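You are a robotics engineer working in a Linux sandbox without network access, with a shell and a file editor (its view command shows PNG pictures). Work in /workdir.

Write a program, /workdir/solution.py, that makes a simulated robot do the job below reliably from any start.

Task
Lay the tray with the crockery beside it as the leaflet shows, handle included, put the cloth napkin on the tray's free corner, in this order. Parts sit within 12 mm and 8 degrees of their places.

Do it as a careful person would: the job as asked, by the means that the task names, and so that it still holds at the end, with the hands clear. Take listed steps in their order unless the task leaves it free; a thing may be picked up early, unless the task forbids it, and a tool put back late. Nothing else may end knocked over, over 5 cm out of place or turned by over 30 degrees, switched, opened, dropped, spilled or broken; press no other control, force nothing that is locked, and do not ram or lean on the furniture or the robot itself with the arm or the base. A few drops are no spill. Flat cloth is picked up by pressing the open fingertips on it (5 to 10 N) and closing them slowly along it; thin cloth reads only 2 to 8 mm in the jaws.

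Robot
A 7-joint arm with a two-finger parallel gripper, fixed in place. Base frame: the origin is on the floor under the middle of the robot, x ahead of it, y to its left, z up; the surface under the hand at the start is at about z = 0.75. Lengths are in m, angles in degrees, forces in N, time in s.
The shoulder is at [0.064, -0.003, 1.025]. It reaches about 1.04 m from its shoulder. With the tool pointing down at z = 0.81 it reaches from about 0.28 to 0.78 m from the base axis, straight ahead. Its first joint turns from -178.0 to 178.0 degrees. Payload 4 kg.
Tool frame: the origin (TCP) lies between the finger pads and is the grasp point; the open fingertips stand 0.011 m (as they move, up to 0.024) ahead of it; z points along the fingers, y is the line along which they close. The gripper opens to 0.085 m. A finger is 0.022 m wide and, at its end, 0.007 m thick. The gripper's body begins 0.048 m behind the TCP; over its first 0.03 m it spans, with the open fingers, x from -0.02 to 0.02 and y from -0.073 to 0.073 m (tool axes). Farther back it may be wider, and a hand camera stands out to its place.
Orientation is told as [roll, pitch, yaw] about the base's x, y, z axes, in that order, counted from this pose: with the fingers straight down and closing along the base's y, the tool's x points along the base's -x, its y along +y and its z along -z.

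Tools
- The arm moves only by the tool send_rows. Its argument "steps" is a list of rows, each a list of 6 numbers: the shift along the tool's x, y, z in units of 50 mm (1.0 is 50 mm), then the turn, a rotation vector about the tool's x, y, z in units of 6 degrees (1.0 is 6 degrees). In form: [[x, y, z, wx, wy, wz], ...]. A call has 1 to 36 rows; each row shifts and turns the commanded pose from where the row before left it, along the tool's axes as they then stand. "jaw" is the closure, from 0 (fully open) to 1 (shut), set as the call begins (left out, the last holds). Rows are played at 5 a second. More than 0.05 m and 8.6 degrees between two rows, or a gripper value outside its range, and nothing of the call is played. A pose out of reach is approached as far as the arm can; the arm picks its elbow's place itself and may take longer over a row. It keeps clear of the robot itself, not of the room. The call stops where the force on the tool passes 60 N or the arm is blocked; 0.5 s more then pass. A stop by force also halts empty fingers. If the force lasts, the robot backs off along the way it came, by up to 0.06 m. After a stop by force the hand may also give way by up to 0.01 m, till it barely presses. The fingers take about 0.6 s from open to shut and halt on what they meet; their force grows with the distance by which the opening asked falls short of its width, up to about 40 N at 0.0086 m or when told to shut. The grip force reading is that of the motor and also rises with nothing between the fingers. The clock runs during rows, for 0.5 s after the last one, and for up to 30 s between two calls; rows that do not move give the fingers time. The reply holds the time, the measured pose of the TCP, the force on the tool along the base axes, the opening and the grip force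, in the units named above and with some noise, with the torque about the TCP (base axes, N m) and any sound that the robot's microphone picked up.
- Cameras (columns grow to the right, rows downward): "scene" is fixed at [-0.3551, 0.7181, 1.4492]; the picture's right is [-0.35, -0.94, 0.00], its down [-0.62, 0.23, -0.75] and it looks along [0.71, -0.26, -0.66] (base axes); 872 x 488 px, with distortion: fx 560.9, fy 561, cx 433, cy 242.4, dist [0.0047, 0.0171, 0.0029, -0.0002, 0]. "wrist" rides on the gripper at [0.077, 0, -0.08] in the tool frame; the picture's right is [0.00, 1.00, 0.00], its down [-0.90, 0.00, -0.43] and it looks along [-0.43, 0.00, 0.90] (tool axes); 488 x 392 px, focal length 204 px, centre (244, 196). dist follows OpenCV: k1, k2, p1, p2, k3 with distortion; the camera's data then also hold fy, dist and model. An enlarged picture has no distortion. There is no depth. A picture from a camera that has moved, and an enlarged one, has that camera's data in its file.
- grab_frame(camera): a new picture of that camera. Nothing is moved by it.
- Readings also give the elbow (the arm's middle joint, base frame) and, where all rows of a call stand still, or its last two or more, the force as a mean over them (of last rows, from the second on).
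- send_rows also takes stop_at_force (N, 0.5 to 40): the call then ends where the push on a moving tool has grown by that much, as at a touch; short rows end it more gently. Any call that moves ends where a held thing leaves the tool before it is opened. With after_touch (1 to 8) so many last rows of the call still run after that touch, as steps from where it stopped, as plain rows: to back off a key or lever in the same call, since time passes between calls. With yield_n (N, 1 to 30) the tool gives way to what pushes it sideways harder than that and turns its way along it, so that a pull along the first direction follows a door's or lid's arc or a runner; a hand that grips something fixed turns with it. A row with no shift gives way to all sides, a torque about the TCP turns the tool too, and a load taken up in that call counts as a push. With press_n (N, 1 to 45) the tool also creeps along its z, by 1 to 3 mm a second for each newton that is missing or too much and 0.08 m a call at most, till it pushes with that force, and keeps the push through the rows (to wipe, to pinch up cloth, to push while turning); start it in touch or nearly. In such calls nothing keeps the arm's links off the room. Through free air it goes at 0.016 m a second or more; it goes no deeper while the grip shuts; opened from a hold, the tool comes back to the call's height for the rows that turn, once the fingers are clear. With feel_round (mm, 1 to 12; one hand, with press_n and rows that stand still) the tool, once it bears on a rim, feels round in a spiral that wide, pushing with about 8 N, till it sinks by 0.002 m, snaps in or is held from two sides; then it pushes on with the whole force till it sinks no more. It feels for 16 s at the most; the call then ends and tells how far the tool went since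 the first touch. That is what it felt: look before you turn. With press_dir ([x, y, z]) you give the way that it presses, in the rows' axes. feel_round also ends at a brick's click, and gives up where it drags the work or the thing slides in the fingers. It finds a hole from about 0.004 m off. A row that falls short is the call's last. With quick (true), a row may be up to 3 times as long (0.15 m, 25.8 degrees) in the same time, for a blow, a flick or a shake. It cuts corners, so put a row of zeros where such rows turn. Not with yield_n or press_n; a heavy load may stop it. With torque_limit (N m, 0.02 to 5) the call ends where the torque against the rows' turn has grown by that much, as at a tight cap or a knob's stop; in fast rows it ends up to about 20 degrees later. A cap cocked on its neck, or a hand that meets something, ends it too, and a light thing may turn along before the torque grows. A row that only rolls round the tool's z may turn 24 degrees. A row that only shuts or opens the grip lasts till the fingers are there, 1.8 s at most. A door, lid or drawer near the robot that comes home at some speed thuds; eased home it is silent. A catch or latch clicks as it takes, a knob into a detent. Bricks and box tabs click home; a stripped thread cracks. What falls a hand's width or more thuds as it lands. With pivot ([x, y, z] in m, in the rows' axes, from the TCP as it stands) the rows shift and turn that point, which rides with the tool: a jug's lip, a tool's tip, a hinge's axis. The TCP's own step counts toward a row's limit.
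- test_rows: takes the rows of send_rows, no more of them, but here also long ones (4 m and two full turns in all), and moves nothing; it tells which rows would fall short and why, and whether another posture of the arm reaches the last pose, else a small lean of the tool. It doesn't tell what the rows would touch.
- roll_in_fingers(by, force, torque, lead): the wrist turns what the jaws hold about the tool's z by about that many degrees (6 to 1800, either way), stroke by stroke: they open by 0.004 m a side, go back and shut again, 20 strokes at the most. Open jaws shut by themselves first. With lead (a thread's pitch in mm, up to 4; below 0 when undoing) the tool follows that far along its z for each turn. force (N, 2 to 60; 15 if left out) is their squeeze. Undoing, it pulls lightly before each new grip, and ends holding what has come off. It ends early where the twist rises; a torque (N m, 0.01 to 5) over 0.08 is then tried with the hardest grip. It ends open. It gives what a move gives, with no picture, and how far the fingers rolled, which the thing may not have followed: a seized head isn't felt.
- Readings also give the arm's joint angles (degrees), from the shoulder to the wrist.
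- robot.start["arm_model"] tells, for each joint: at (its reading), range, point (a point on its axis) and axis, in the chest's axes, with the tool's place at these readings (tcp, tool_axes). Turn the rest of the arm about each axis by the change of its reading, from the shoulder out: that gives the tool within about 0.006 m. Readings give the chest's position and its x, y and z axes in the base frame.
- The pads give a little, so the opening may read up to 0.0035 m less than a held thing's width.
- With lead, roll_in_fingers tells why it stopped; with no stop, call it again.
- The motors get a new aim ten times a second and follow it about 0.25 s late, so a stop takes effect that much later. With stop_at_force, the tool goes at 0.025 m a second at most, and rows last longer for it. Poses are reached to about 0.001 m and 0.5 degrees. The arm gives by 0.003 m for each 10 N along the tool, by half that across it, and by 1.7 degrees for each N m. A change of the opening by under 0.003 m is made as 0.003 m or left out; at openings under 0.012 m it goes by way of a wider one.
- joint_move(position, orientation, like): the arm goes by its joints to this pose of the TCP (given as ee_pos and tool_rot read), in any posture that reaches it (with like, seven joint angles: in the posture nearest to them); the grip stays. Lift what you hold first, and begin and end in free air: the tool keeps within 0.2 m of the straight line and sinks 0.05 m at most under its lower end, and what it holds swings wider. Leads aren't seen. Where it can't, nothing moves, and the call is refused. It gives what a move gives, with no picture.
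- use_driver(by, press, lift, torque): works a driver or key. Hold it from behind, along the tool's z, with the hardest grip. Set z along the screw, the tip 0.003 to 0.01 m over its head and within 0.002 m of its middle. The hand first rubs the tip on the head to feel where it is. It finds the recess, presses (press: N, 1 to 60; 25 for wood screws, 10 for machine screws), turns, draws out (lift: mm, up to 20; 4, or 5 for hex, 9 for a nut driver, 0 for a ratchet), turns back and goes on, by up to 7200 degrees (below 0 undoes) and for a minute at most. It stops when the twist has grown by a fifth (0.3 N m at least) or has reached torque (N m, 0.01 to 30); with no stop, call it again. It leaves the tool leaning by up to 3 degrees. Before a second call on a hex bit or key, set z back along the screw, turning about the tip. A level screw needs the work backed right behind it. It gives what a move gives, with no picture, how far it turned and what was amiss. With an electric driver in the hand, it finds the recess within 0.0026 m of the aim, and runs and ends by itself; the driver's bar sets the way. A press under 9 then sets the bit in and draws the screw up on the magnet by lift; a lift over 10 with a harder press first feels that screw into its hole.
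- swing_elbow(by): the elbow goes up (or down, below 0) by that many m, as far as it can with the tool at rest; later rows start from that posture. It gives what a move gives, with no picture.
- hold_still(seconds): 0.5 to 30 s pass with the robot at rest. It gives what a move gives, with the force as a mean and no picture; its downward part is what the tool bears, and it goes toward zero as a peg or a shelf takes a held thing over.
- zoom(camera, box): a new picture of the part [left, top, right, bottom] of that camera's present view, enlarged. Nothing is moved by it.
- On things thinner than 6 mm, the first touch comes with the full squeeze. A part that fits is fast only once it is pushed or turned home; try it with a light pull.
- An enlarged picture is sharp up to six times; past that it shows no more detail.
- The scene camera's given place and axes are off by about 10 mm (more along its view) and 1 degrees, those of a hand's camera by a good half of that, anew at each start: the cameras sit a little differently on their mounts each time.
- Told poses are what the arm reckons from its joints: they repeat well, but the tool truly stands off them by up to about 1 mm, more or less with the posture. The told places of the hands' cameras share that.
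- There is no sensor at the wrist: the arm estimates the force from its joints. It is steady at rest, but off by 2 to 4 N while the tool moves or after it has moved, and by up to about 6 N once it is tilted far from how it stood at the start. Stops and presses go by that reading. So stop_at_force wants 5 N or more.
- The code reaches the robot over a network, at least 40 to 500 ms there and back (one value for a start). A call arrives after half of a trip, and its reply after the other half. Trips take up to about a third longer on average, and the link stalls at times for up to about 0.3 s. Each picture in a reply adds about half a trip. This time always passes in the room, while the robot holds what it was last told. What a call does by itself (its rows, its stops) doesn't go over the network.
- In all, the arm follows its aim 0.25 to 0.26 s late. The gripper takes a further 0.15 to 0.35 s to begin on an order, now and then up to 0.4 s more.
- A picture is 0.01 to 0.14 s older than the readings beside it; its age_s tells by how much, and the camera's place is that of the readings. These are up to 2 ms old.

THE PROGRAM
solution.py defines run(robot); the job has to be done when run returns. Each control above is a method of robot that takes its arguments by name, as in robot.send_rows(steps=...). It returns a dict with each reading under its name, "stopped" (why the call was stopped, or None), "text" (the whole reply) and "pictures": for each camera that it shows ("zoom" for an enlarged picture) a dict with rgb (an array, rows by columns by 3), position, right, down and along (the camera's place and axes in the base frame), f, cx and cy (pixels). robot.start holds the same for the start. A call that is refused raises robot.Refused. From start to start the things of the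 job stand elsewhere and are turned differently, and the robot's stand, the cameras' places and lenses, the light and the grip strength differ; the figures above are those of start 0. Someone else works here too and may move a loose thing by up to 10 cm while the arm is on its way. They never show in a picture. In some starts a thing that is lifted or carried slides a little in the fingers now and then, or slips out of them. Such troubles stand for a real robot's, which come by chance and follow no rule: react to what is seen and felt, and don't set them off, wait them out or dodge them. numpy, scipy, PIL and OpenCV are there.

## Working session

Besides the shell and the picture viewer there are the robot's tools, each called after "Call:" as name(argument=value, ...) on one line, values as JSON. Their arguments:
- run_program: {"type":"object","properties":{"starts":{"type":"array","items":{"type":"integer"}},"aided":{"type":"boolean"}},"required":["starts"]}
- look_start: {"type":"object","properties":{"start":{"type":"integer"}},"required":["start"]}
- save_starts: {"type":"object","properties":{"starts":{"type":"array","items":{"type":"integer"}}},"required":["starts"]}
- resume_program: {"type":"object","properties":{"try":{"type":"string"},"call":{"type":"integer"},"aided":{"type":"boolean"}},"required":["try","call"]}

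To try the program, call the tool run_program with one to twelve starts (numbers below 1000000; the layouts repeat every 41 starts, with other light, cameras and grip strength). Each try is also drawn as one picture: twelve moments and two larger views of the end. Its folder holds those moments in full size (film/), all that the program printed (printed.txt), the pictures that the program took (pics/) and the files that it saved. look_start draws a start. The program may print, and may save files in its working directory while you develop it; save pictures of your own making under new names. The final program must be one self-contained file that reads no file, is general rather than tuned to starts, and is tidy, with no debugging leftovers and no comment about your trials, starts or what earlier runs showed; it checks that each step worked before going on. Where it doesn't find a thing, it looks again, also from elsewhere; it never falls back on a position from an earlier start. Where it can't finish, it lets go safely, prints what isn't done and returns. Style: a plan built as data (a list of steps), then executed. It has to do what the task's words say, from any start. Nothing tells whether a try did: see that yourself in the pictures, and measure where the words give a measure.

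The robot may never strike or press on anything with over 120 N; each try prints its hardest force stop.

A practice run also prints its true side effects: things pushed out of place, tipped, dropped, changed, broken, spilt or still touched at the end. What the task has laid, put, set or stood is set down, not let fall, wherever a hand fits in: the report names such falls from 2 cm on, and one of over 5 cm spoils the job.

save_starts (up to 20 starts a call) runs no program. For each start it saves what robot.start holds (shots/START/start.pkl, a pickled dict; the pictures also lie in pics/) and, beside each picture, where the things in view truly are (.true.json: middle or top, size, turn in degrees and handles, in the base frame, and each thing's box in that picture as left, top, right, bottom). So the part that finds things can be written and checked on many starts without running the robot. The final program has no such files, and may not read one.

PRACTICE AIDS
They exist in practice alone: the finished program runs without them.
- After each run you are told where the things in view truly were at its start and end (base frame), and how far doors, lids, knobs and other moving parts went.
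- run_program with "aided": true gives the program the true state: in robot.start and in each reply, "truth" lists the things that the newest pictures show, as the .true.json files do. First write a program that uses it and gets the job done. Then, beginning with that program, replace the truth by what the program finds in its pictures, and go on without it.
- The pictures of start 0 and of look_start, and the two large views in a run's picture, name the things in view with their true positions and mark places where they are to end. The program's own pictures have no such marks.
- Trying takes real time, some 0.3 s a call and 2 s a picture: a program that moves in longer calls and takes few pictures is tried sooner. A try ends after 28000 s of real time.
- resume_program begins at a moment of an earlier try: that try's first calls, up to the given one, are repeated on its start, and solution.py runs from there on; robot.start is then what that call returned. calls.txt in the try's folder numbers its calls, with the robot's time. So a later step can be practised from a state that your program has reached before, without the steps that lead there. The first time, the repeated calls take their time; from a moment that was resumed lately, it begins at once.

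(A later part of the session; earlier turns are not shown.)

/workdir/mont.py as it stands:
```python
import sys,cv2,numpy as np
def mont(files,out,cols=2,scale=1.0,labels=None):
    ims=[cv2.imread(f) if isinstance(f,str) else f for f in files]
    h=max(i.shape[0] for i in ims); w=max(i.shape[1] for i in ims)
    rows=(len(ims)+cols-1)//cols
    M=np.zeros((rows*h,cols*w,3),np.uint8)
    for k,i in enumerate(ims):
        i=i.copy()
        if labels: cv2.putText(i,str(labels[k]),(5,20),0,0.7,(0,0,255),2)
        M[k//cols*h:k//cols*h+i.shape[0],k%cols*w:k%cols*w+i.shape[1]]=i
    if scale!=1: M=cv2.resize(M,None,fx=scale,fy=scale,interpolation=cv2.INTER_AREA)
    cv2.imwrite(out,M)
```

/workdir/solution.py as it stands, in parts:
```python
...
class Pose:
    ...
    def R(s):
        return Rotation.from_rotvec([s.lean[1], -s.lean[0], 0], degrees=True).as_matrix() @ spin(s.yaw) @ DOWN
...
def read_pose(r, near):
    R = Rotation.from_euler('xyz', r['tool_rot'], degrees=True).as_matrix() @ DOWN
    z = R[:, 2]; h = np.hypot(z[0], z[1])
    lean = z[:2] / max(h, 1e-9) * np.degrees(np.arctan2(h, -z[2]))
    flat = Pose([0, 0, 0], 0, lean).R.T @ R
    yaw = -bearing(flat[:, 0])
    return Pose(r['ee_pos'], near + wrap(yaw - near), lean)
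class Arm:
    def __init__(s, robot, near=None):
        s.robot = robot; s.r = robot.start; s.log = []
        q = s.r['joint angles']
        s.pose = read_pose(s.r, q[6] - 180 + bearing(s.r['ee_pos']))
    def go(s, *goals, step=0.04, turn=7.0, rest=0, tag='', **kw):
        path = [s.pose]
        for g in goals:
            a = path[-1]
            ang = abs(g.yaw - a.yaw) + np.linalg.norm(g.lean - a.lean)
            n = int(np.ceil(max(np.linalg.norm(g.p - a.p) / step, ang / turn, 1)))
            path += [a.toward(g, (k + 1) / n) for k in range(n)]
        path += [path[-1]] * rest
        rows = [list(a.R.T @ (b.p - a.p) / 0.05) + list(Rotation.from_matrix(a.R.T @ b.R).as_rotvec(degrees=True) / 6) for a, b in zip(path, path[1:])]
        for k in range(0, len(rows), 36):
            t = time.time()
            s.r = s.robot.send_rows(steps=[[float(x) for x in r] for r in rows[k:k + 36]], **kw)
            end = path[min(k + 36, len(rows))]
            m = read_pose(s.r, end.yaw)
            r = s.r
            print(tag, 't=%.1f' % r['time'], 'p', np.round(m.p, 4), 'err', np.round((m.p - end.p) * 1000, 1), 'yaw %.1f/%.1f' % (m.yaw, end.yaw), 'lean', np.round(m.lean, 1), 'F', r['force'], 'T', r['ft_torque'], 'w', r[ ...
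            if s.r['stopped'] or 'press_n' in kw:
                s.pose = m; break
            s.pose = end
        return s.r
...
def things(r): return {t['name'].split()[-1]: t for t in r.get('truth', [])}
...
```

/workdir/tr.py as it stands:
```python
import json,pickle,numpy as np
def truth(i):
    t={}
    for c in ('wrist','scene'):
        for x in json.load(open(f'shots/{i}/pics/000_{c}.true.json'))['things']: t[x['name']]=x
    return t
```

```bash
cd /workdir; cat > src/a_head.py <<'E'
"""Lay the coffee tray as its leaflet shows, then put the napkin on the free corner.

Lengths are in metres and angles in degrees. The tray's axes are x to the right and
y towards the leaflet, as the robot faces it.
"""
import itertools
from dataclasses import dataclass, field

import cv2
import numpy as np
from scipy.ndimage import map_coordinates
from scipy.optimize import least_squares
from scipy.spatial.transform import Rotation

# ------------------------------------------------------------------ the job as data

PLAN = [
    ("get_bearings",),
    ("lay", "saucer"),
    ("lay", "cup"),
    ("lay", "creamer"),
    ("lay", "sugar pot"),
    ("check_crockery",),
    ("lay", "napkin"),
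    ("check_all",),
]

# The leaflet's view from above: x, y and the way that the handle or spout points.
LEAFLET = {
    "saucer": (-0.0575, 0.0, None),
    "cup": (-0.0575, 0.0, -20.0),
    "creamer": (0.056, 0.069, 180.0),
    "sugar pot": (0.110, 0.069, None),
}
FREE_CORNER = (0.084, -0.035, None)

# Radius and height of each piece of crockery.
SIZES = {
    "saucer": (0.0775, 0.023),
    "cup": (0.052, 0.069),
    "creamer": (0.0215, 0.054),
    "sugar pot": (0.023, 0.056),
}
TABLE = 0.75
TRAY_HALF, TRAY_CORNER, TRAY_RIM, TRAY_FLOOR = np.array([0.153, 0.111]), 0.03, 0.015, 0.004
WELL = 0.007                      # the saucer's well, over its foot
NAPKIN_HALF, NAPKIN_HEIGHT = 0.056, 0.011
LEAFLET_HALF, LEAFLET_HEIGHT, LEAFLET_LEAN = 0.21, 0.265, 27.0


class Unfinished(Exception):
    """A step that could not be done."""


# ------------------------------------------------------------------------ geometry

UP = np.array([0.0, 0.0, 1.0])
FINGERS_DOWN = np.diag([-1.0, 1.0, -1.0])
norm = np.linalg.norm


def heading(angle):
    angle = np.radians(angle)
    return np.stack([np.cos(angle), np.sin(angle), np.zeros_like(angle)], axis=-1)


def bearing(v):
    return np.degrees(np.arctan2(v[..., 1], v[..., 0]))


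def spin(angle):
    c, s, _ = heading(angle)
    return np.array([[c, -s, 0.0], [s, c, 0.0], [0.0, 0.0, 1.0]])


def wrap(angle, period=360.0):
    return (angle + period / 2) % period - period / 2


def apart(a, b):
    """The level distance between two points."""
    return norm((a - b)[..., :2], axis=-1)


def box_distance(points, half, corner=0.0):
    """The signed level distance from a rounded rectangle round the origin."""
    q = np.abs(points[..., :2]) - half + corner
    return norm(np.maximum(q, 0), axis=-1) + np.minimum(q.max(axis=-1), 0) - corner


@dataclass
class Spot:
    """Where a thing stands: the middle of its foot and its turn."""
    p: np.ndarray
    yaw: float = 0.0

    def at(self, points):
        return self.p + np.asarray(points) @ spin(self.yaw).T

    def local(self, points):
        return (points - self.p) @ spin(self.yaw)


@dataclass
class Pose:
    """The tool's place, its yaw (not wrapped) and a level vector for its lean."""
    p: np.ndarray
    yaw: float
    lean: np.ndarray = field(default_factory=lambda: np.zeros(3))

    def __post_init__(self):
        tilt = cv2.Rodrigues(np.radians([self.lean[1], -self.lean[0], 0.0]))[0]
        self.axes = tilt @ spin(self.yaw) @ FINGERS_DOWN
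        self.ahead = self.axes[:, 2]

    @staticmethod
    def read(reading, near_yaw):
        turn = Rotation.from_euler("xyz", reading["tool_rot"], degrees=True)
        axes = turn.as_matrix() @ FINGERS_DOWN
        ahead = axes[:, 2]
        lean = heading(bearing(ahead)) * np.degrees(np.arctan2(norm(ahead[:2]), -ahead[2]))
        p = np.array(reading["ee_pos"], float)
        yaw = -bearing(Pose(p, 0.0, lean).axes.T @ axes[:, 0])
        return Pose(p, near_yaw + wrap(yaw - near_yaw), lean)

    def shifted(self, by):
        return Pose(self.p + by, self.yaw, self.lean)

    def raised_to(self, z):
        return self.shifted(UP * max(z - self.p[2], 0.0))

    def towards(self, other, t):
        return Pose(self.p + (other.p - self.p) * t, self.yaw + (other.yaw - self.yaw) * t,
                    self.lean + (other.lean - self.lean) * t)

    def carried(self, source, target, turn):
        """This pose, after the thing it holds went from source to target and turned."""
        return Pose(target + spin(turn) @ (self.p - source), self.yaw + turn,
                    spin(turn) @ self.lean)

    def put(self, spheres):
        """Spheres given in the tool's axes, in the base frame."""
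        return np.c_[self.p + spheres[:, :3] @ self.axes.T, spheres[:, 3]]


def split(poses, step, turn):
    """The path through the poses, in small steps."""
    path = [poses[0]]
    for a, b in itertools.pairwise(poses):
        angle = abs(b.yaw - a.yaw) + norm(b.lean - a.lean)
        n = int(np.ceil(max(norm(b.p - a.p) / step, angle / turn, 1)))
        path += [a.towards(b, (k + 1) / n) for k in range(n)]
    return path


E
cat > src/b_motion.py <<'E'
# ------------------------------------------------------------------------- the arm

FULL_OPEN = 0.085
UPPER_ARM, FOREARM, HAND = 0.421, 0.314, 0.3095
TRAVEL_HEIGHT = TABLE + 0.14


def fingertip(opening):
    """How far the fingertips stand ahead of the TCP; they swing forward as they shut."""
    return np.sqrt(0.0571 ** 2 - (opening / 2 - 0.0049) ** 2) - 0.032


def hand_spheres(opening):
    """Spheres (x, y, z, radius in the tool's axes) that fill fingers, camera and wrist."""
    tip, half, part = fingertip(opening), opening / 2, opening / FULL_OPEN
    finger = [(half + 0.0035 + back / 14, tip - back, 0.0036 + back / 14)
              for back in (0.003, 0.011, 0.02, 0.03)]
    joint = np.array([half + 0.024, tip - 0.05, 0.008])
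    knuckle = np.array([0.055 + 0.009 * part, -0.064 - 0.024 * part, 0.009])
    finger += [(half + 0.012, tip - 0.042, 0.008), (half + 0.008, tip - 0.056, 0.009)]
    finger += [joint + (knuckle - joint) * t for t in np.linspace(0, 1, 5)]
    spheres = [(x, side * y, z, r) for y, z, r in finger for side in (-1, 1)
               for x in (-0.0075, 0.0075)]
    spheres += [(0, 0, -0.08, 0.033), (0, 0, -0.11, 0.04), (0.082, 0, -0.09, 0.024)]
    spheres += [(0.058, y, -0.155, 0.024) for y in (-0.028, 0, 0.028)]
    spheres += [(0, 0, -back, 0.046) for back in (0.15, 0.19, 0.23, 0.27, 0.31)]
    return np.array(spheres)


class Arm:
    """Moves the tool, and tells how well the joints would bear a pose."""

    def __init__(self, robot):
        self.robot = robot
        self.reading = start = robot.start
        self.shoulder = np.array(start["chest position"]) + start["arm_model"]["point"][1]
        self.opening = FULL_OPEN
        outwards = bearing(np.array(start["ee_pos"]) - self.shoulder)
        self.pose = Pose.read(start, start["joint angles"][6] - 180 + outwards)

    @property
    def width(self):
        return self.reading["gripper_width"]

    def twist(self, pose):
        """The last joint's angle, roughly: 0 with the camera on the far side."""
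        return pose.yaw + 180 - bearing(pose.p - self.shoulder)

    def untwisted(self, pose):
        """The same pose, with the yaw that the last joint can give."""
        twist = self.twist(pose)
        return Pose(pose.p, pose.yaw - twist + wrap(twist), pose.lean)

    def strain(self, pose):
        """0 for an easy pose, more near a joint's end, infinite beyond it."""
        wrist = pose.p - HAND * pose.ahead - self.shoulder
        reach, twist = norm(wrist), abs(self.twist(pose))
        if not 0.27 < reach < 0.729 or twist > 168:
            return np.inf
        dip = np.arccos((reach ** 2 + FOREARM ** 2 - UPPER_ARM ** 2) / (2 * reach * FOREARM))
        slope = np.arcsin(wrist[2] / reach) - dip
        forearm = heading(bearing(wrist)) * np.cos(slope) + UP * np.sin(slope)
        bend = np.degrees(np.arccos(np.clip(forearm @ pose.ahead, -1, 1)))
        if bend > 114:
            return np.inf
        excess = [(reach - 0.69) / 0.025, (0.38 - reach) / 0.06, (twist - 110) / 50,
                  (bend - 100) / 10]
        return float(np.sum(np.maximum(excess, 0) ** 2))

    @staticmethod
    def rows(path):
        rows = []
        for a, b in itertools.pairwise(path):
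            turn = Rotation.from_matrix(a.axes.T @ b.axes).as_rotvec(degrees=True)
            rows.append(np.r_[a.axes.T @ (b.p - a.p) / 0.05, turn / 6].tolist())
        return rows

    def can_follow(self, poses):
        rows = self.rows(split([self.pose, *poses], 0.3, 45))
        return len(rows) > 36 or "would fall short" not in self.robot.test_rows(steps=rows)

    def send(self, rows, yaw, opening=None, **options):
        if opening is not None:
            self.opening = opening
            options["jaw"] = float(np.clip(1 - opening / FULL_OPEN, 0, 1))
        self.reading = self.robot.send_rows(steps=rows, **options)
        self.pose = Pose.read(self.reading, yaw)
        return not self.reading["stopped"]

    def go(self, *poses, step=0.04, turn=8.0, **options):
        """Go through the poses; False if the move was stopped on the way."""
        path = split([self.pose, *poses], step, turn)
        for k in range(0, len(path) - 1, 36):
            part = path[k:k + 37]
            before = self.reading["joint angles"][6] - self.pose.yaw
            arrived = self.send(self.rows(part), part[-1].yaw, **options)
            if not arrived:
                self.pose = Pose.read(self.reading, self.reading["joint angles"][6] - before)
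                return False
        return True

    def stay(self, rows=3, **options):
        """Stand still while the fingers move or the tool presses."""
        return self.send([[0.0] * 6] * rows, self.pose.yaw, **options)


# ----------------------------------------------------------------------- clearance

def clearance(spheres, things):
    """The least gap between the spheres and the things."""
    points, gaps = spheres[:, :3], [np.full(len(spheres), 1.0)]

    def prism(level, top):
        return np.hypot(np.maximum(level, 0), np.maximum(top, 0)) \
            + np.minimum(np.maximum(level, top), 0)

    for name, spot in things.items():
        q = spot.local(points)
        x, y, z = q.T
        if name in SIZES:
            radius, height = SIZES[name]
            gaps.append(prism(np.hypot(x, y) - radius, z - height))
        if name == "cup":
            gaps.append(prism(np.hypot(x - 0.066, y) - 0.016, z - 0.065))
        elif name == "tray":
            rim = np.abs(box_distance(q, TRAY_HALF, TRAY_CORNER) + 0.004) - 0.004
            gaps.append(prism(rim, z - TRAY_RIM))
        elif name == "napkin":
            gaps.append(prism(box_distance(q, NAPKIN_HALF), z - NAPKIN_HEIGHT))
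        elif name == "leaflet":
            cos, sin, _ = heading(LEAFLET_LEAN)
            gaps.append(np.max([z * sin - y * cos, np.abs(x) - LEAFLET_HALF,
                                z - LEAFLET_HEIGHT, y - 0.2], axis=0))
    return float(np.min(np.min(gaps, axis=0) - spheres[:, 3]))


def find_route(arm, start, end, spheres, things, margin=0.012):
    """The shortest clear way for the spheres from start to end, as poses, or None."""
    margin = min(margin, *(clearance(pose.put(spheres), things) - 0.002 for pose in (start, end)))
    middle = (start.p + end.p) / 2
    offsets = np.arange(-0.3, 0.301, 0.05)
    vias = [middle + (x, y, 0) for x in offsets for y in offsets]
    vias.sort(key=lambda via: norm(via - start.p) + norm(via - end.p))
    for via in vias:
        there, rest = norm(via - start.p), norm(via - end.p)
        bend = start.towards(end, (there + 1e-6) / (there + rest + 2e-6))
        route = [bend.shifted((via - bend.p) * (1, 1, 0)), end]
        path = split([start, *route], 0.015, 10)[1:]
        if clearance(np.vstack([pose.put(spheres) for pose in path]), things) >= margin \
                and all(np.isfinite(arm.strain(pose)) for pose in path):
            return route
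    return None


# -------------------------------------------------------------------------- grasps

@dataclass
class Grasp:
    pose: Pose
    opening: float        # of the fingers, going in and letting go
    standoff: float       # how far back along the fingers the way in begins
    cost: float = 0.0
    sag: float = 0.0      # how far the lifted thing hangs below its place in the hand

    def entry(self, pose):
        return pose.shifted(-self.standoff * pose.ahead)


def with_tips_at(tips, yaw, lean, opening):
    pose = Pose(tips, yaw, lean)
    return pose.shifted(-fingertip(opening) * pose.ahead)


def saucer_grasps(spot):
    """A leaning pinch on the rim, with one finger slid under it."""
    opening, depth, rim_slope = 0.02, 0.018, 21
    for way, lean, side in itertools.product(range(0, 360, 15), (56, 50, 44), (-90, 90)):
        cos, sin, _ = heading(lean)
        height = (opening / 2 + 0.007) * sin + 0.0015
        tips = spot.p - heading(way) * (0.0765 - depth * sin) + UP * height
        pose = with_tips_at(tips, way + side, heading(way) * lean, opening)
        sag = 0.108 * np.sin(np.radians(90 - lean - rim_slope))
        yield Grasp(pose, opening, 0.03, (56 - lean) / 6, sag)


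def cup_grasps(spot):
    """A pinch on the wall from above, away from the handle."""
    for off, lean, side in itertools.product(range(-135, 136, 15), (0, -10, 10, -18, 18, -26, 26),
                                             (-90, 90)):
        way = spot.yaw + off
        rim = Pose(spot.p - heading(way) * 0.0485 + UP * SIZES["cup"][1], way + side,
                   heading(way) * 8 + heading(way + 90) * lean)
        yield Grasp(rim.shifted(-0.002 * rim.ahead), 0.032, 0.045,
                    (lean / 18) ** 2 + (off / 200) ** 2)


def body_grasps(spot):
    """A grasp round the body of a small pot, which leans best about the closing line."""
    for way, lean, cant in itertools.product(range(0, 360, 15), (0, -10, 10, -18, 18, -26, 26),
                                             (0, -8, 8)):
        tips = spot.p + UP * (0.015 + 0.011 * np.sin(np.radians(abs(lean))))
        pose = Pose(tips + UP * 0.01, way, heading(way) * lean + heading(way + 90) * cant)
        pose = pose.shifted((0.01 - fingertip(0.045)) * pose.ahead)
        yield Grasp(pose, 0.064, 0.06, (lean / 18) ** 2 + (cant / 7) ** 2)


def napkin_grasps(spot):
    """Both fingertips on the middle of the cloth, square to its edges."""
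    for way in (0, 180, 90, -90):
        pose = with_tips_at(spot.p + UP * 0.002, spot.yaw + way, np.zeros(3), 0.045)
        yield Grasp(pose, 0.045, 0.03, 3.0 * (way % 180 != 0), 0.038)


GRASPS = {"saucer": saucer_grasps, "cup": cup_grasps, "creamer": body_grasps,
          "sugar pot": body_grasps, "napkin": napkin_grasps}
# What the jaws read while they hold each thing.
HELD_WIDTH = {"saucer": (0.002, 0.014), "cup": (0.003, 0.014), "creamer": (0.03, 0.05),
              "sugar pot": (0.038, 0.053), "napkin": (0.001, 0.02)}


def held_spheres(name, spot, grasp):
    """The outline of a held thing, as small spheres in the tool's axes."""
    ring = heading(np.arange(0, 360, 15.0))
    radius, height = SIZES.get(name, (0.04, 0.02))
    foot = ring * min(radius, 0.04) - UP * grasp.sag
    points = np.vstack([foot, ring * radius + UP * (height / 2 - grasp.sag / 2),
                        ring * radius + UP * height])
    if name == "cup":
        points = np.vstack([points, [(0.081, y, z) for y in (-0.01, 0.01) for z in (0.03, 0.06)]])
    points = (spot.at(points) - grasp.pose.p) @ grasp.pose.axes
    return np.c_[points, np.zeros(len(points))]


@dataclass
class Move:
    """One pick and place: the grasp, the way through the air, and the pose that sets down."""
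    grasp: Grasp
    route: list
    place: Pose


def plan_move(arm, name, spot, target, turns, things):
    """The easiest way to bring a thing to the target; turns lists (turn, cost) to choose from."""
    others = {other: place for other, place in things.items() if other != name}

    def cost(grasp, pose):
        entry = grasp.entry(pose)
        strain = max(arm.strain(pose), arm.strain(entry.raised_to(TRAVEL_HEIGHT)))
        if np.isinf(strain):
            return strain
        spheres = hand_spheres(grasp.opening)
        gap = clearance(np.vstack([pose.put(spheres), entry.put(spheres)]), others)
        return strain + (max(0.015 - gap, 0) / 0.007) ** 2 + 3000 * max(0.003 - gap, 0) \
            if gap > 0 else np.inf

    options = []
    for grasp in GRASPS[name](spot):
        grasp.pose = arm.untwisted(grasp.pose)
        grasp.cost += cost(grasp, grasp.pose)
        if np.isfinite(grasp.cost):
            options += [(grasp.cost + extra, grasp, turn) for turn, extra in turns]
    options.sort(key=lambda option: option[0])

    ranked = []
    for so_far, grasp, turn in options:
        if len(ranked) == 25 and so_far >= ranked[-1][0]:
            break
        place = grasp.pose.carried(spot.p, target, turn)
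        total = so_far + cost(grasp, place)
        if np.isfinite(total):
            ranked = sorted([*ranked, (total, grasp, place)], key=lambda entry: entry[0])[:25]

    low = 0.038 if name == "cup" else 0.027
    for height in (low, 0.1):
        for _, grasp, place in ranked[::1 if height == low else 3]:
            top = max(TABLE + height, spot.p[2] + 0.012, target[2] + 0.012) + grasp.sag
            lifted = grasp.pose.shifted(UP * (top - spot.p[2]))
            over = place.shifted(UP * (top - target[2]))
            spheres = np.vstack([hand_spheres(HELD_WIDTH[name][1]), held_spheres(name, spot, grasp)])
            route = find_route(arm, lifted, over, spheres, others, 0.008)
            hover = grasp.entry(grasp.pose).raised_to(TRAVEL_HEIGHT)
            if route and arm.can_follow([hover, grasp.pose, lifted, *route, place]):
                return Move(grasp, [lifted, *route], place)
    raise Unfinished(f"no clear way to move the {name}")


E
cat > src/c_truth.py <<'E'
class Eyes:
    def __init__(self, robot, arm):
        self.robot, self.arm = robot, arm
    def truth(self):
        T = {t['name'].split()[-1]: t for t in self.robot.zoom(camera='scene', box=[0, 0, 872, 488])['truth']}
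        self.robot.log.pop()
        self.known = {**getattr(self, 'known', {}), **T}
        return true_spots(self.known)
    def wide(self): self.robot.grab_frame(camera='wrist')
    def close(self, name, spot):
        c = self.robot.grab_frame(camera='wrist')['pictures']['wrist']
        d = spot.p + UP * SIZES.get(name, (0, 0))[1] - c['position']; z = d @ c['along']
        u, v = c['cx'] + c['f'] * (d @ c['right']) / z, c['cy'] + c['f'] * (d @ c['down']) / z
        h = c['f'] * {'saucer': 0.1, 'cup': 0.1, 'napkin': 0.1}.get(name, 0.045) / z
        self.robot.zoom(camera='wrist', box=[int(max(u - h, 0)), int(max(v - h, 0)), int(min(u + h, 488)), int(min(v + h, 392))])

E
cat > src/d_job0.py <<'E'
# ------------------------------------------------------------------------- the job

CAMERA_IN_TOOL = np.array([0.077, 0.0, -0.08])


class Job:
    def __init__(self, robot):
        self.arm = Arm(robot)
        self.eyes = Eyes(robot, self.arm)
        self.things = {}

    def travel(self, goal, opening):
        arm = self.arm
        start = arm.pose.raised_to(TRAVEL_HEIGHT)
        end = goal.raised_to(TRAVEL_HEIGHT)
        route = find_route(arm, start, end, hand_spheres(FULL_OPEN), self.things)
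        if route is None:
            print('NO ROUTE'); route = [end]
        if start.p[2] > arm.pose.p[2] + 0.005:
            arm.go(start, step=0.03)
        return arm.go(*route, goal, opening=opening)

    def view_pose(self, point, height, twist=0):
        arm = self.arm
        out = bearing(point - arm.shoulder)
        poses = []
        for lean in (8, 14, 20, 26, 32):
            pose = Pose(point + UP * height, out - 180 + twist, heading(out) * lean)
            pose = pose.shifted(-pose.axes @ CAMERA_IN_TOOL)
            poses.append((arm.strain(pose) + (lean / 15) ** 2, lean, pose))
        return min(poses)[2]

    def get_bearings(self):
        self.things = self.eyes.truth()
        tray = self.things['tray']
        for x, y, h, twist in ((0.2, -0.1, 0.3, 90), (0, -0.08, 0.38, 0), (-0.2, -0.1, 0.3, -90)):
            self.robot_tag('survey')
            self.travel(self.view_pose(tray.at((x, y, 0)), h, twist), FULL_OPEN)
            self.eyes.wide()

    def robot_tag(self, tag): self.arm.robot.tag = tag

    def find(self, name):
        while True:
            spot = self.things[name]
            self.robot_tag('look ' + name)
            self.travel(self.view_pose(spot.p, 0.25), FULL_OPEN)
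            self.eyes.close(name, spot)
            self.things = self.eyes.truth()
            if apart(self.things[name].p, spot.p) < 0.03: return self.things[name]

    def goal(self, name):
        tray = self.things['tray']
        x, y, way = LEAFLET.get(name, FREE_CORNER)
        p = tray.at((x, y, TRAY_FLOOR))
        if name == 'cup': p = self.things['saucer'].p + UP * WELL
        return p, None if way is None else tray.yaw + way

    def lay(self, name):
        for attempt in range(5):
            spot = self.find(name)
            target, way = self.goal(name)
            turn = 0 if way is None else wrap(way - spot.yaw)
            print('LAY', name, attempt, 'off %.1f mm %.1f deg' % (apart(spot.p, target) * 1000, turn))
            if apart(spot.p, target) < (0.012 if name == 'napkin' else 0.005) and abs(turn) < 4: return
            if name == 'napkin': turns = [(wrap(self.things['tray'].yaw - spot.yaw, 90), 0)]
            elif way is None: turns = [(t, (t / 90) ** 2) for t in range(-135, 136, 15)]
            else: turns = [(turn, 0), (turn - np.sign(turn) * 360, 2)] + [(turn * k, 12 - 6 * k) for k in (0.7, 0.5, 0.3, 0) if abs(turn) > 30]
            move = plan_move(self.arm, name, spot, target, turns, self.things)
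            print('MOVE', name, 'cost %.1f' % move.grasp.cost, 'lean', move.grasp.pose.lean.round(), '->', move.place.lean.round(), 'turn %.0f' % (move.place.yaw - move.grasp.pose.yaw), 'strain %.1f %.1f' % (self.arm.strain(move.grasp.pose), self.arm.strain(move.place)))
            if self.carry_out(name, move): self.things[name] = Spot(target, spot.yaw + move.place.yaw - move.grasp.pose.yaw)
            else: self.things = self.eyes.truth()
        raise Unfinished(name)

    def carry_out(self, name, move):
        arm, grasp = self.arm, move.grasp
        entry = grasp.entry(grasp.pose)
        self.robot_tag('hover ' + name)
        self.travel(entry.raised_to(TRAVEL_HEIGHT), grasp.opening)
        self.eyes.wide()
        if apart(self.eyes.truth()[name].p, self.things[name].p) > 0.003: return False
        self.robot_tag('entry ' + name)
        arm.go(entry, step=0.02)
        self.eyes.wide()
        if apart(self.eyes.truth()[name].p, self.things[name].p) > 0.003: return False
        self.robot_tag('in ' + name)
        if name == 'napkin':
            arm.go(grasp.pose.shifted(-UP * 0.004), step=0.005, stop_at_force=5)
            arm.stay(press_n=7)
            for w in (0.03, 0.015, 0): arm.stay(2, opening=w, press_n=7)
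        else:
            arm.go(grasp.pose, step=0.005, stop_at_force=10)
            arm.stay(4, opening=0)
        self.robot_tag('lift ' + name)
        ok = arm.go(move.route[0], step=0.01)
        self.eyes.wide()
        self.robot_tag('carry ' + name)
        ok = ok and arm.go(*move.route[1:], step=0.025, turn=6)
        self.eyes.wide()
        lo, hi = HELD_WIDTH[name]
        self.robot_tag('down ' + name)
        if ok and lo < arm.width < hi:
            if name == 'saucer': arm.go(move.place.shifted(UP * 0.002), step=0.005, stop_at_force=20)
            else: arm.go(move.place.shifted(-UP * 0.003), step=0.004, stop_at_force=7)
            self.eyes.wide()
            if name == 'napkin':
                for w in (0.015, 0.03, 0.05): arm.stay(3, opening=w, press_n=4)
            else: arm.stay(4, opening=grasp.opening)
            arm.go(grasp.entry(arm.pose), step=0.01)
            return True
        print('LOST', name)
        arm.go(arm.pose.raised_to(TRAVEL_HEIGHT), step=0.02)
        return False

    def check_crockery(self):
        self.robot_tag('check')
        self.travel(self.view_pose(self.things['tray'].at((0, -0.04, 0)), 0.33), FULL_OPEN)
        self.eyes.wide()
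    check_all = check_crockery


def run(robot):
    job = Job(robot)
    for k, (step, *args) in enumerate(PLAN):
        try:
            getattr(job, step)(*args)
        except Unfinished as trouble:
            print('UNFINISHED', trouble); return
E
cat > src/z_dev.py <<'E'


# ---- development harness
import pickle, time, traceback
NAMES = {'saucer': 'saucer', 'cup': 'cup', 'creamer': 'creamer', 'pot': 'sugar pot', 'napkin': 'napkin', 'tray': 'tray', 'leaflet': 'leaflet', 'corner': 'corner'}
def true_spots(T):
    out = {}
    for k, t in T.items():
        if k not in NAMES: continue
        n = NAMES[k]; p = np.array(t.get('centre', t.get('top')), float); yaw = t.get('yaw', 0.0)
        if n in SIZES: p[2] -= SIZES[n][1] / 2; p[2] = max(p[2], TABLE) if t['tilt'] < 3 else p[2]
        if n == 'cup': p -= heading(yaw) * 0.0145
        if n == 'creamer': yaw += 180
        if n == 'napkin':
            c = np.array(t['corners'], np.float32)[:, :2]; (x, y), _, a = cv2.minAreaRect(c)
            ty = T['corner']['yaw']; yaw = ty + wrap(a - ty, 90); p[2] = TABLE if p[2] < 0.755 else 0.754
        if n == 'tray': p[2] = TABLE
        if n == 'leaflet': p[2] = TABLE; p -= heading(yaw + 90) * 0.0965
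        out[n] = Spot(p, yaw)
    c = out.pop('corner', None)
    if c is not None and 'tray' not in out:
        out['tray'] = Spot(c.at((-0.082, 0.0345, -0.004)), c.yaw)
    if 'leaflet' not in out and 'tray' in out: out['leaflet'] = Spot(out['tray'].at((0, 0.13, 0)), out['tray'].yaw)
    return out
class Proxy:
    def __init__(s, robot):
        s.robot = robot; s.start = robot.start; s.Refused = robot.Refused; s.tag = 'start'; s.log = []; s.last = robot.start; s.T = {}; s.n = 0
        s.note(robot.start, 'start')
    def note(s, r, kind, kw=None):
        for t in r.get('truth') or []:
            k = t['name'].split()[-1]; o = s.T.get(k); c = t.get('centre', t.get('top'))
            if o is not None and (norm(np.subtract(c, o.get('centre', o.get('top')))) > 0.0025 or abs(wrap(t.get('yaw', 0) - o.get('yaw', 0))) > 2 or abs(t.get('tilt', 0) - o.get('tilt', 0)) > 2):
                print('     true', k, o.get('centre', o.get('top')), '->', c, 'yaw', o.get('yaw'), '->', t.get('yaw'), 'tilt', t.get('tilt'), '@', s.tag)
            s.T[k] = t
        for cam, p in (r.get('pictures') or {}).items():
            p = dict(p); rgb = p.pop('rgb')
            s.log.append(dict(p, png=cv2.imencode('.png', rgb)[1], cam=(kw or {}).get('camera', cam), zoom=cam == 'zoom', tag=s.tag, call=s.n, truth=dict(s.T), reading={k: s.last[k] for k in ('ee_pos', 'tool_rot', 'gripper_width')}))
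    def __getattr__(s, name):
        def call(**kw):
            r = getattr(s.robot, name)(**kw); s.n += 1
            if 'ee_pos' in r and name not in ('grab_frame', 'zoom'):
                s.last = r
                extra = [k + ':' + str(v) for k, v in r.items() if k not in ('stopped', 'text', 'time', 'ee_pos', 'tool_rot', 'force', 'ft_torque', 'gripper_width', 'grip_force', 'joint angles', 'elbow', "joints allow a turn about the tool's z of", 'chest position', 'chest axes', 'truth', 'pictures')]
                print(s.n, s.tag, 't=%.0f' % r['time'], 'n=%d' % len(kw.get('steps', [])), r['ee_pos'], 'F', r['force'], 'w', r['gripper_width'], 'g', r['grip_force'], 'q', [int(q) for q in r['joint angles']], ('STOP ' + r['stopped'][:90]) if r['stopped'] else '', ('EXTRA ' + str(extra)[:250]) if extra else '')
            if name == 'test_rows' and 'would fall short' in r: print('   TEST', r['text'][:150])
            s.note(r, name, kw)
            return r
        return call
_run = run
def run(robot):
    proxy = Proxy(robot); t = time.time()
    try: _run(proxy)
    finally:
        pickle.dump(proxy.log, open('log.pkl', 'wb')); print('real %.0f s' % (time.time() - t)); print(' ' * 1500)
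E
cat > v.py <<'E'
import sys,pickle,glob,cv2,numpy as np
from mont import mont
def rundir(n):
    if n=='-': return sorted(glob.glob('/workdir/runs/*'),key=lambda s:int(s.split('/')[-1].split('_')[0]))[-1]
    return glob.glob('/workdir/runs/%03d_*'%int(n))[0]
def load(n):
    L=pickle.load(open(rundir(n)+'/log.pkl','rb'))
    for p in L: p['rgb']=cv2.imdecode(p.pop('png'),1)
    return L
if __name__=='__main__':
    L=load(sys.argv[1])
    idx=eval(sys.argv[4]) if len(sys.argv)>4 else range(2,len(L))
    mont([L[i]['rgb'][...,::-1] for i in idx],'tmp/a.png',cols=int(sys.argv[2]),scale=float(sys.argv[3]),labels=[f"{i} {L[i]['tag']}" for i in idx])
    print(len(L))
E
cat > p.sh <<'E'
#!/bin/bash
for n in "$@"; do d=$(ls -d /workdir/runs/$(printf %03d $n)_*); echo "== $d"; grep -E "${G:-.}" $d/printed.txt | grep -v '^ *$' | cut -c1-${W:-260}; done
E
(cat src/a_head.py src/b_motion.py src/c_truth.py src/d_job0.py src/z_dev.py; echo "PLAN = PLAN[:6] + [('find', 'napkin')]") > solution.py; python3 -c "import solution"
```

```text
(no output)
```

Call:
run_program(starts=[1,2], aided=true)

```text
start 1: the program crashed; ended at 0 s after 1 calls; force stops 0; side effects: none; picture: runs/012_start1/film.png
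truly, at the start (base frame, m): saucer middle [0.637, 0.401, 0.761], turned -64.0 degrees; coffee cup middle [0.191, 0.74, 0.784], turned -78.0 degrees; steel creamer middle [0.063, 0.651, 0.777], turned -51.0 degrees; small sugar pot middle [0.453, 0.276, 0.778], turned -81.0 degrees; cloth napkin middle [0.332, 0.393, 0.752], its own corners [[0.253, 0.401, 0.751], [0.26, 0.387, 0.753], [0.261, 0.392, 0.753], [0.259, 0.396, 0.755]], 28% lying open; tray's free corner top [0.449, 0.472, 0.754], turned -44.0 degrees; wooden tray middle [0.414, 0.554, 0.757], turned -44.0 degrees
truly, at the end (base frame, m): saucer middle [0.637, 0.401, 0.761], turned -64.0 degrees; coffee cup middle [0.191, 0.74, 0.784], turned -78.0 degrees; steel creamer middle [0.063, 0.651, 0.777], turned -51.0 degrees; small sugar pot middle [0.453, 0.276, 0.778], turned -81.0 degrees; cloth napkin middle [0.332, 0.393, 0.752], its own corners [[0.253, 0.401, 0.751], [0.26, 0.387, 0.753], [0.261, 0.392, 0.753], [0.259, 0.396, 0.755]], 28% lying open; tray's free corner top [0.449, 0.472, 0.754], turned -44.0 degrees; wooden tray middle [0.414, 0.554, 0.757], turned -44.0 degrees
                                                                                                                                                                                                                                                                                                                                                                                                                                                                                                                                                                                                                                                                                                                                                                                                                                                                                                                                                                                                                                                                                                                                                                                                                                                                    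                                                                                                                                                                                                                                                             
Traceback (most recent call last):
  File "solution.py", line 637, in run
    try: _run(proxy)
         ~~~~^^^^^^^
  File "solution.py", line 583, in run
    getattr(job, step)(*args)
    ~~~~~~~~~~~~~~~~~~^^^^^^^
  File "solution.py", line 491, in get_bearings
    self.things = self.eyes.truth()
                  ~~~~~~~~~~~~~~~^^
  File "solution.py", line 449, in truth
    return true_spots(self.known)
  File "solution.py", line 600, in true_spots
    c = np.array(t['corners'], np.float32)[:, :2]; (x, y), _, a = cv2.minAreaRect(c)
                                                                  ~~~~~~~~~~~~~~~^^^
cv2.error: OpenCV(4.12.0) /io/opencv/modules/imgproc/src/convhull.cpp:143: error: (-215:Assertion failed) total >= 0 && (depth == CV_32F || depth == CV_32S) in function 'convexHull'

start 2: the program crashed; ended at 0 s after 1 calls; force stops 0; side effects: none; picture: runs/012_start2/film.png
truly, at the start (base frame, m): saucer middle [0.582, 0.343, 0.761], turned 133.0 degrees; coffee cup middle [0.188, 0.741, 0.784], turned 27.0 degrees; steel creamer middle [0.077, 0.67, 0.777], turned -60.0 degrees; small sugar pot middle [0.432, 0.266, 0.778], turned -37.0 degrees; cloth napkin middle [0.332, 0.393, 0.752], its own corners [[0.253, 0.401, 0.751], [0.26, 0.387, 0.753], [0.262, 0.392, 0.753], [0.259, 0.396, 0.755]], 28% lying open; tray's free corner top [0.45, 0.472, 0.754], turned -44.0 degrees; wooden tray middle [0.414, 0.554, 0.757], turned -44.0 degrees
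truly, at the end (base frame, m): saucer middle [0.582, 0.343, 0.761], turned 133.0 degrees; coffee cup middle [0.188, 0.741, 0.784], turned 27.0 degrees; steel creamer middle [0.077, 0.67, 0.777], turned -60.0 degrees; small sugar pot middle [0.432, 0.266, 0.778], turned -37.0 degrees; cloth napkin middle [0.332, 0.393, 0.752], its own corners [[0.253, 0.401, 0.751], [0.26, 0.387, 0.753], [0.262, 0.392, 0.753], [0.259, 0.396, 0.755]], 28% lying open; tray's free corner top [0.45, 0.472, 0.754], turned -44.0 degrees; wooden tray middle [0.414, 0.554, 0.757], turned -44.0 degrees
                                                                                                                                                                                                                                                                                                                                                                                                                                                                                                                                                                                                                                                                                                                                                                                                                                                                                                                                                                                                                                                                                                                                                                                                                                                                                                                                                                                                                                                                                                                                 
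Traceback (most recent call last):
  File "solution.py", line 637, in run
    try: _run(proxy)
         ~~~~^^^^^^^
  File "solution.py", line 583, in run
    getattr(job, step)(*args)
    ~~~~~~~~~~~~~~~~~~^^^^^^^
  File "solution.py", line 491, in get_bearings
    self.things = self.eyes.truth()
                  ~~~~~~~~~~~~~~~^^
  File "solution.py", line 449, in truth
    return true_spots(self.known)
  File "solution.py", line 600, in true_spots
    c = np.array(t['corners'], np.float32)[:, :2]; (x, y), _, a = cv2.minAreaRect(c)
                                                                  ~~~~~~~~~~~~~~~^^^
cv2.error: OpenCV(4.12.0) /io/opencv/modules/imgproc/src/convhull.cpp:143: error: (-215:Assertion failed) total >= 0 && (depth == CV_32F || depth == CV_32S) in function 'convexHull'
```

```bash
cd /workdir; sed -i "s/c = np.array(t\['corners'\], np.float32)\[:, :2\];/c = np.array(t['corners'], np.float32)[:, :2].copy();/" src/z_dev.py
(cat src/a_head.py src/b_motion.py src/c_truth.py src/d_job0.py src/z_dev.py; echo "PLAN = PLAN[:6] + [('find', 'napkin')]") > solution.py
cat > fake.py <<'E'
import sys,pickle,time,numpy as np
import solution as S
from tr import truth
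class Fake:
    Refused=Exception
    def __init__(s,i):
        s.start=pickle.load(open(f'shots/{i}/start.pkl','rb'))
        s.things=S.true_spots({k.split()[-1]:v for k,v in truth(i).items()})
        s.p=np.array(s.start['ee_pos']); s.R=S.Pose.read(s.start,0).axes; s.w=0.085; s.held=None
    def send_rows(s,steps,jaw=None,**kw):
        if jaw is not None:
            if jaw==1 and s.held is None:
                n=s.tag.split(' ',1)[1]; t=s.things[n]; s.held=(n,s.R.T@(t.p-s.p),s.R.T@S.heading(t.yaw)); s.w=np.mean(S.HELD_WIDTH[n])
            elif jaw<1:
                if s.held: s.things[s.held[0]].p[2]=0.761 if s.held[0]=='cup' else 0.754
                s.held=None; s.w=0.085*(1-jaw)
        for r in steps:
            assert np.linalg.norm(r[:3])<=1 and np.linalg.norm(r[3:])*6<=8.6,r
            s.p=s.p+s.R@np.array(r[:3])*0.05; s.R=s.R@S.Rotation.from_rotvec(np.array(r[3:])*6,degrees=True).as_matrix()
        if s.held:
            n,o,h=s.held; s.things[n]=S.Spot(s.p+s.R@o,float(S.bearing(s.R@h)))
        return {'stopped':None,'ee_pos':s.p.copy(),'tool_rot':S.Rotation.from_matrix(s.R@S.FINGERS_DOWN).as_euler('xyz',degrees=True),'gripper_width':s.w,'joint angles':[0]*7}
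    def test_rows(s,steps): return {}
S.Eyes.truth=lambda s:dict(s.robot.things); S.Eyes.wide=lambda s:None; S.Eyes.close=lambda s,a,b:None
S.PLAN=S.PLAN[:5]+[('lay','napkin')]
for i in eval(sys.argv[1]):
    print('==',i); t=time.time(); S._run(Fake(i)); print('time %.1f'%(time.time()-t))
E
python3 fake.py "range(41)" > tmp/fake.txt; head -24 tmp/fake.txt; grep -cE "NO ROUTE|UNFIN" tmp/fake.txt; grep -E "==|NO ROUTE|UNFIN|LAY .* 2 |time [0-9][0-9]" tmp/fake.txt | tr '\n' ' '; grep MOVE tmp/fake.txt | awk '{for(i=1;i<=NF;i++) if($i=="cost" && $(i+1)>3.5) print}' | head -40
```

```text
== 0
LAY saucer 0 off 327.7 mm 0.0 deg
MOVE saucer cost 0.0 lean [-28.  48.   0.] -> [-28.  48.   0.] turn 0 strain 0.0 0.0
LAY saucer 1 off 0.0 mm 0.0 deg
LAY cup 0 off 230.7 mm -14.0 deg
MOVE cup cost 0.5 lean [-0. 13.  0.] -> [ 3. 12.  0.] turn -14 strain 0.0 0.0
LAY cup 1 off 0.0 mm 0.0 deg
LAY creamer 0 off 408.7 mm -13.0 deg
MOVE creamer cost 0.3 lean [7. 7. 0.] -> [8. 5. 0.] turn -13 strain 0.0 0.0
LAY creamer 1 off 0.0 mm 0.0 deg
LAY sugar pot 0 off 307.1 mm 0.0 deg
MOVE sugar pot cost 0.3 lean [-3. 10.  0.] -> [-3. 10.  0.] turn 0 strain 0.0 0.0
LAY sugar pot 1 off 0.0 mm 0.0 deg
LAY napkin 0 off 142.1 mm 0.0 deg
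MOVE napkin cost 0.0 lean [0. 0. 0.] -> [0. 0. 0.] turn 3 strain 0.0 0.0
LAY napkin 1 off 0.0 mm 0.0 deg
time 1.0
== 1
LAY saucer 0 off 327.3 mm 0.0 deg
MOVE saucer cost 0.0 lean [-14.  54.   0.] -> [-28.  48.   0.] turn 15 strain 0.0 0.0
LAY saucer 1 off 0.0 mm 0.0 deg
LAY cup 0 off 244.5 mm 14.0 deg
MOVE cup cost 0.6 lean [ 3. 13.  0.] -> [-1. 13.  0.] turn 14 strain 0.0 0.0
LAY cup 1 off 0.0 mm 0.0 deg
2
== 0 == 1 == 2 == 3 == 4 == 5 == 6 == 7 == 8 == 9 == 10 == 11 == 12 == 13 == 14 == 15 NO ROUTE == 16 == 17 == 18 == 19 == 20 == 21 == 22 LAY cup 2 off 0.0 mm 0.0 deg == 23 == 24 == 25 NO ROUTE == 26 == 27 == 28 LAY cup 2 off 0.0 mm 0.0 deg == 29 == 30 == 31 == 32 == 33 == 34 == 35 == 36 == 37 == 38 == 39 == 40 LAY cup 2 off 0.0 mm 0.0 deg MOVE cup cost 3.6 lean [-10.  25.   0.] -> [ 23. -14.   0.] turn 216 strain 1.2 0.0
```

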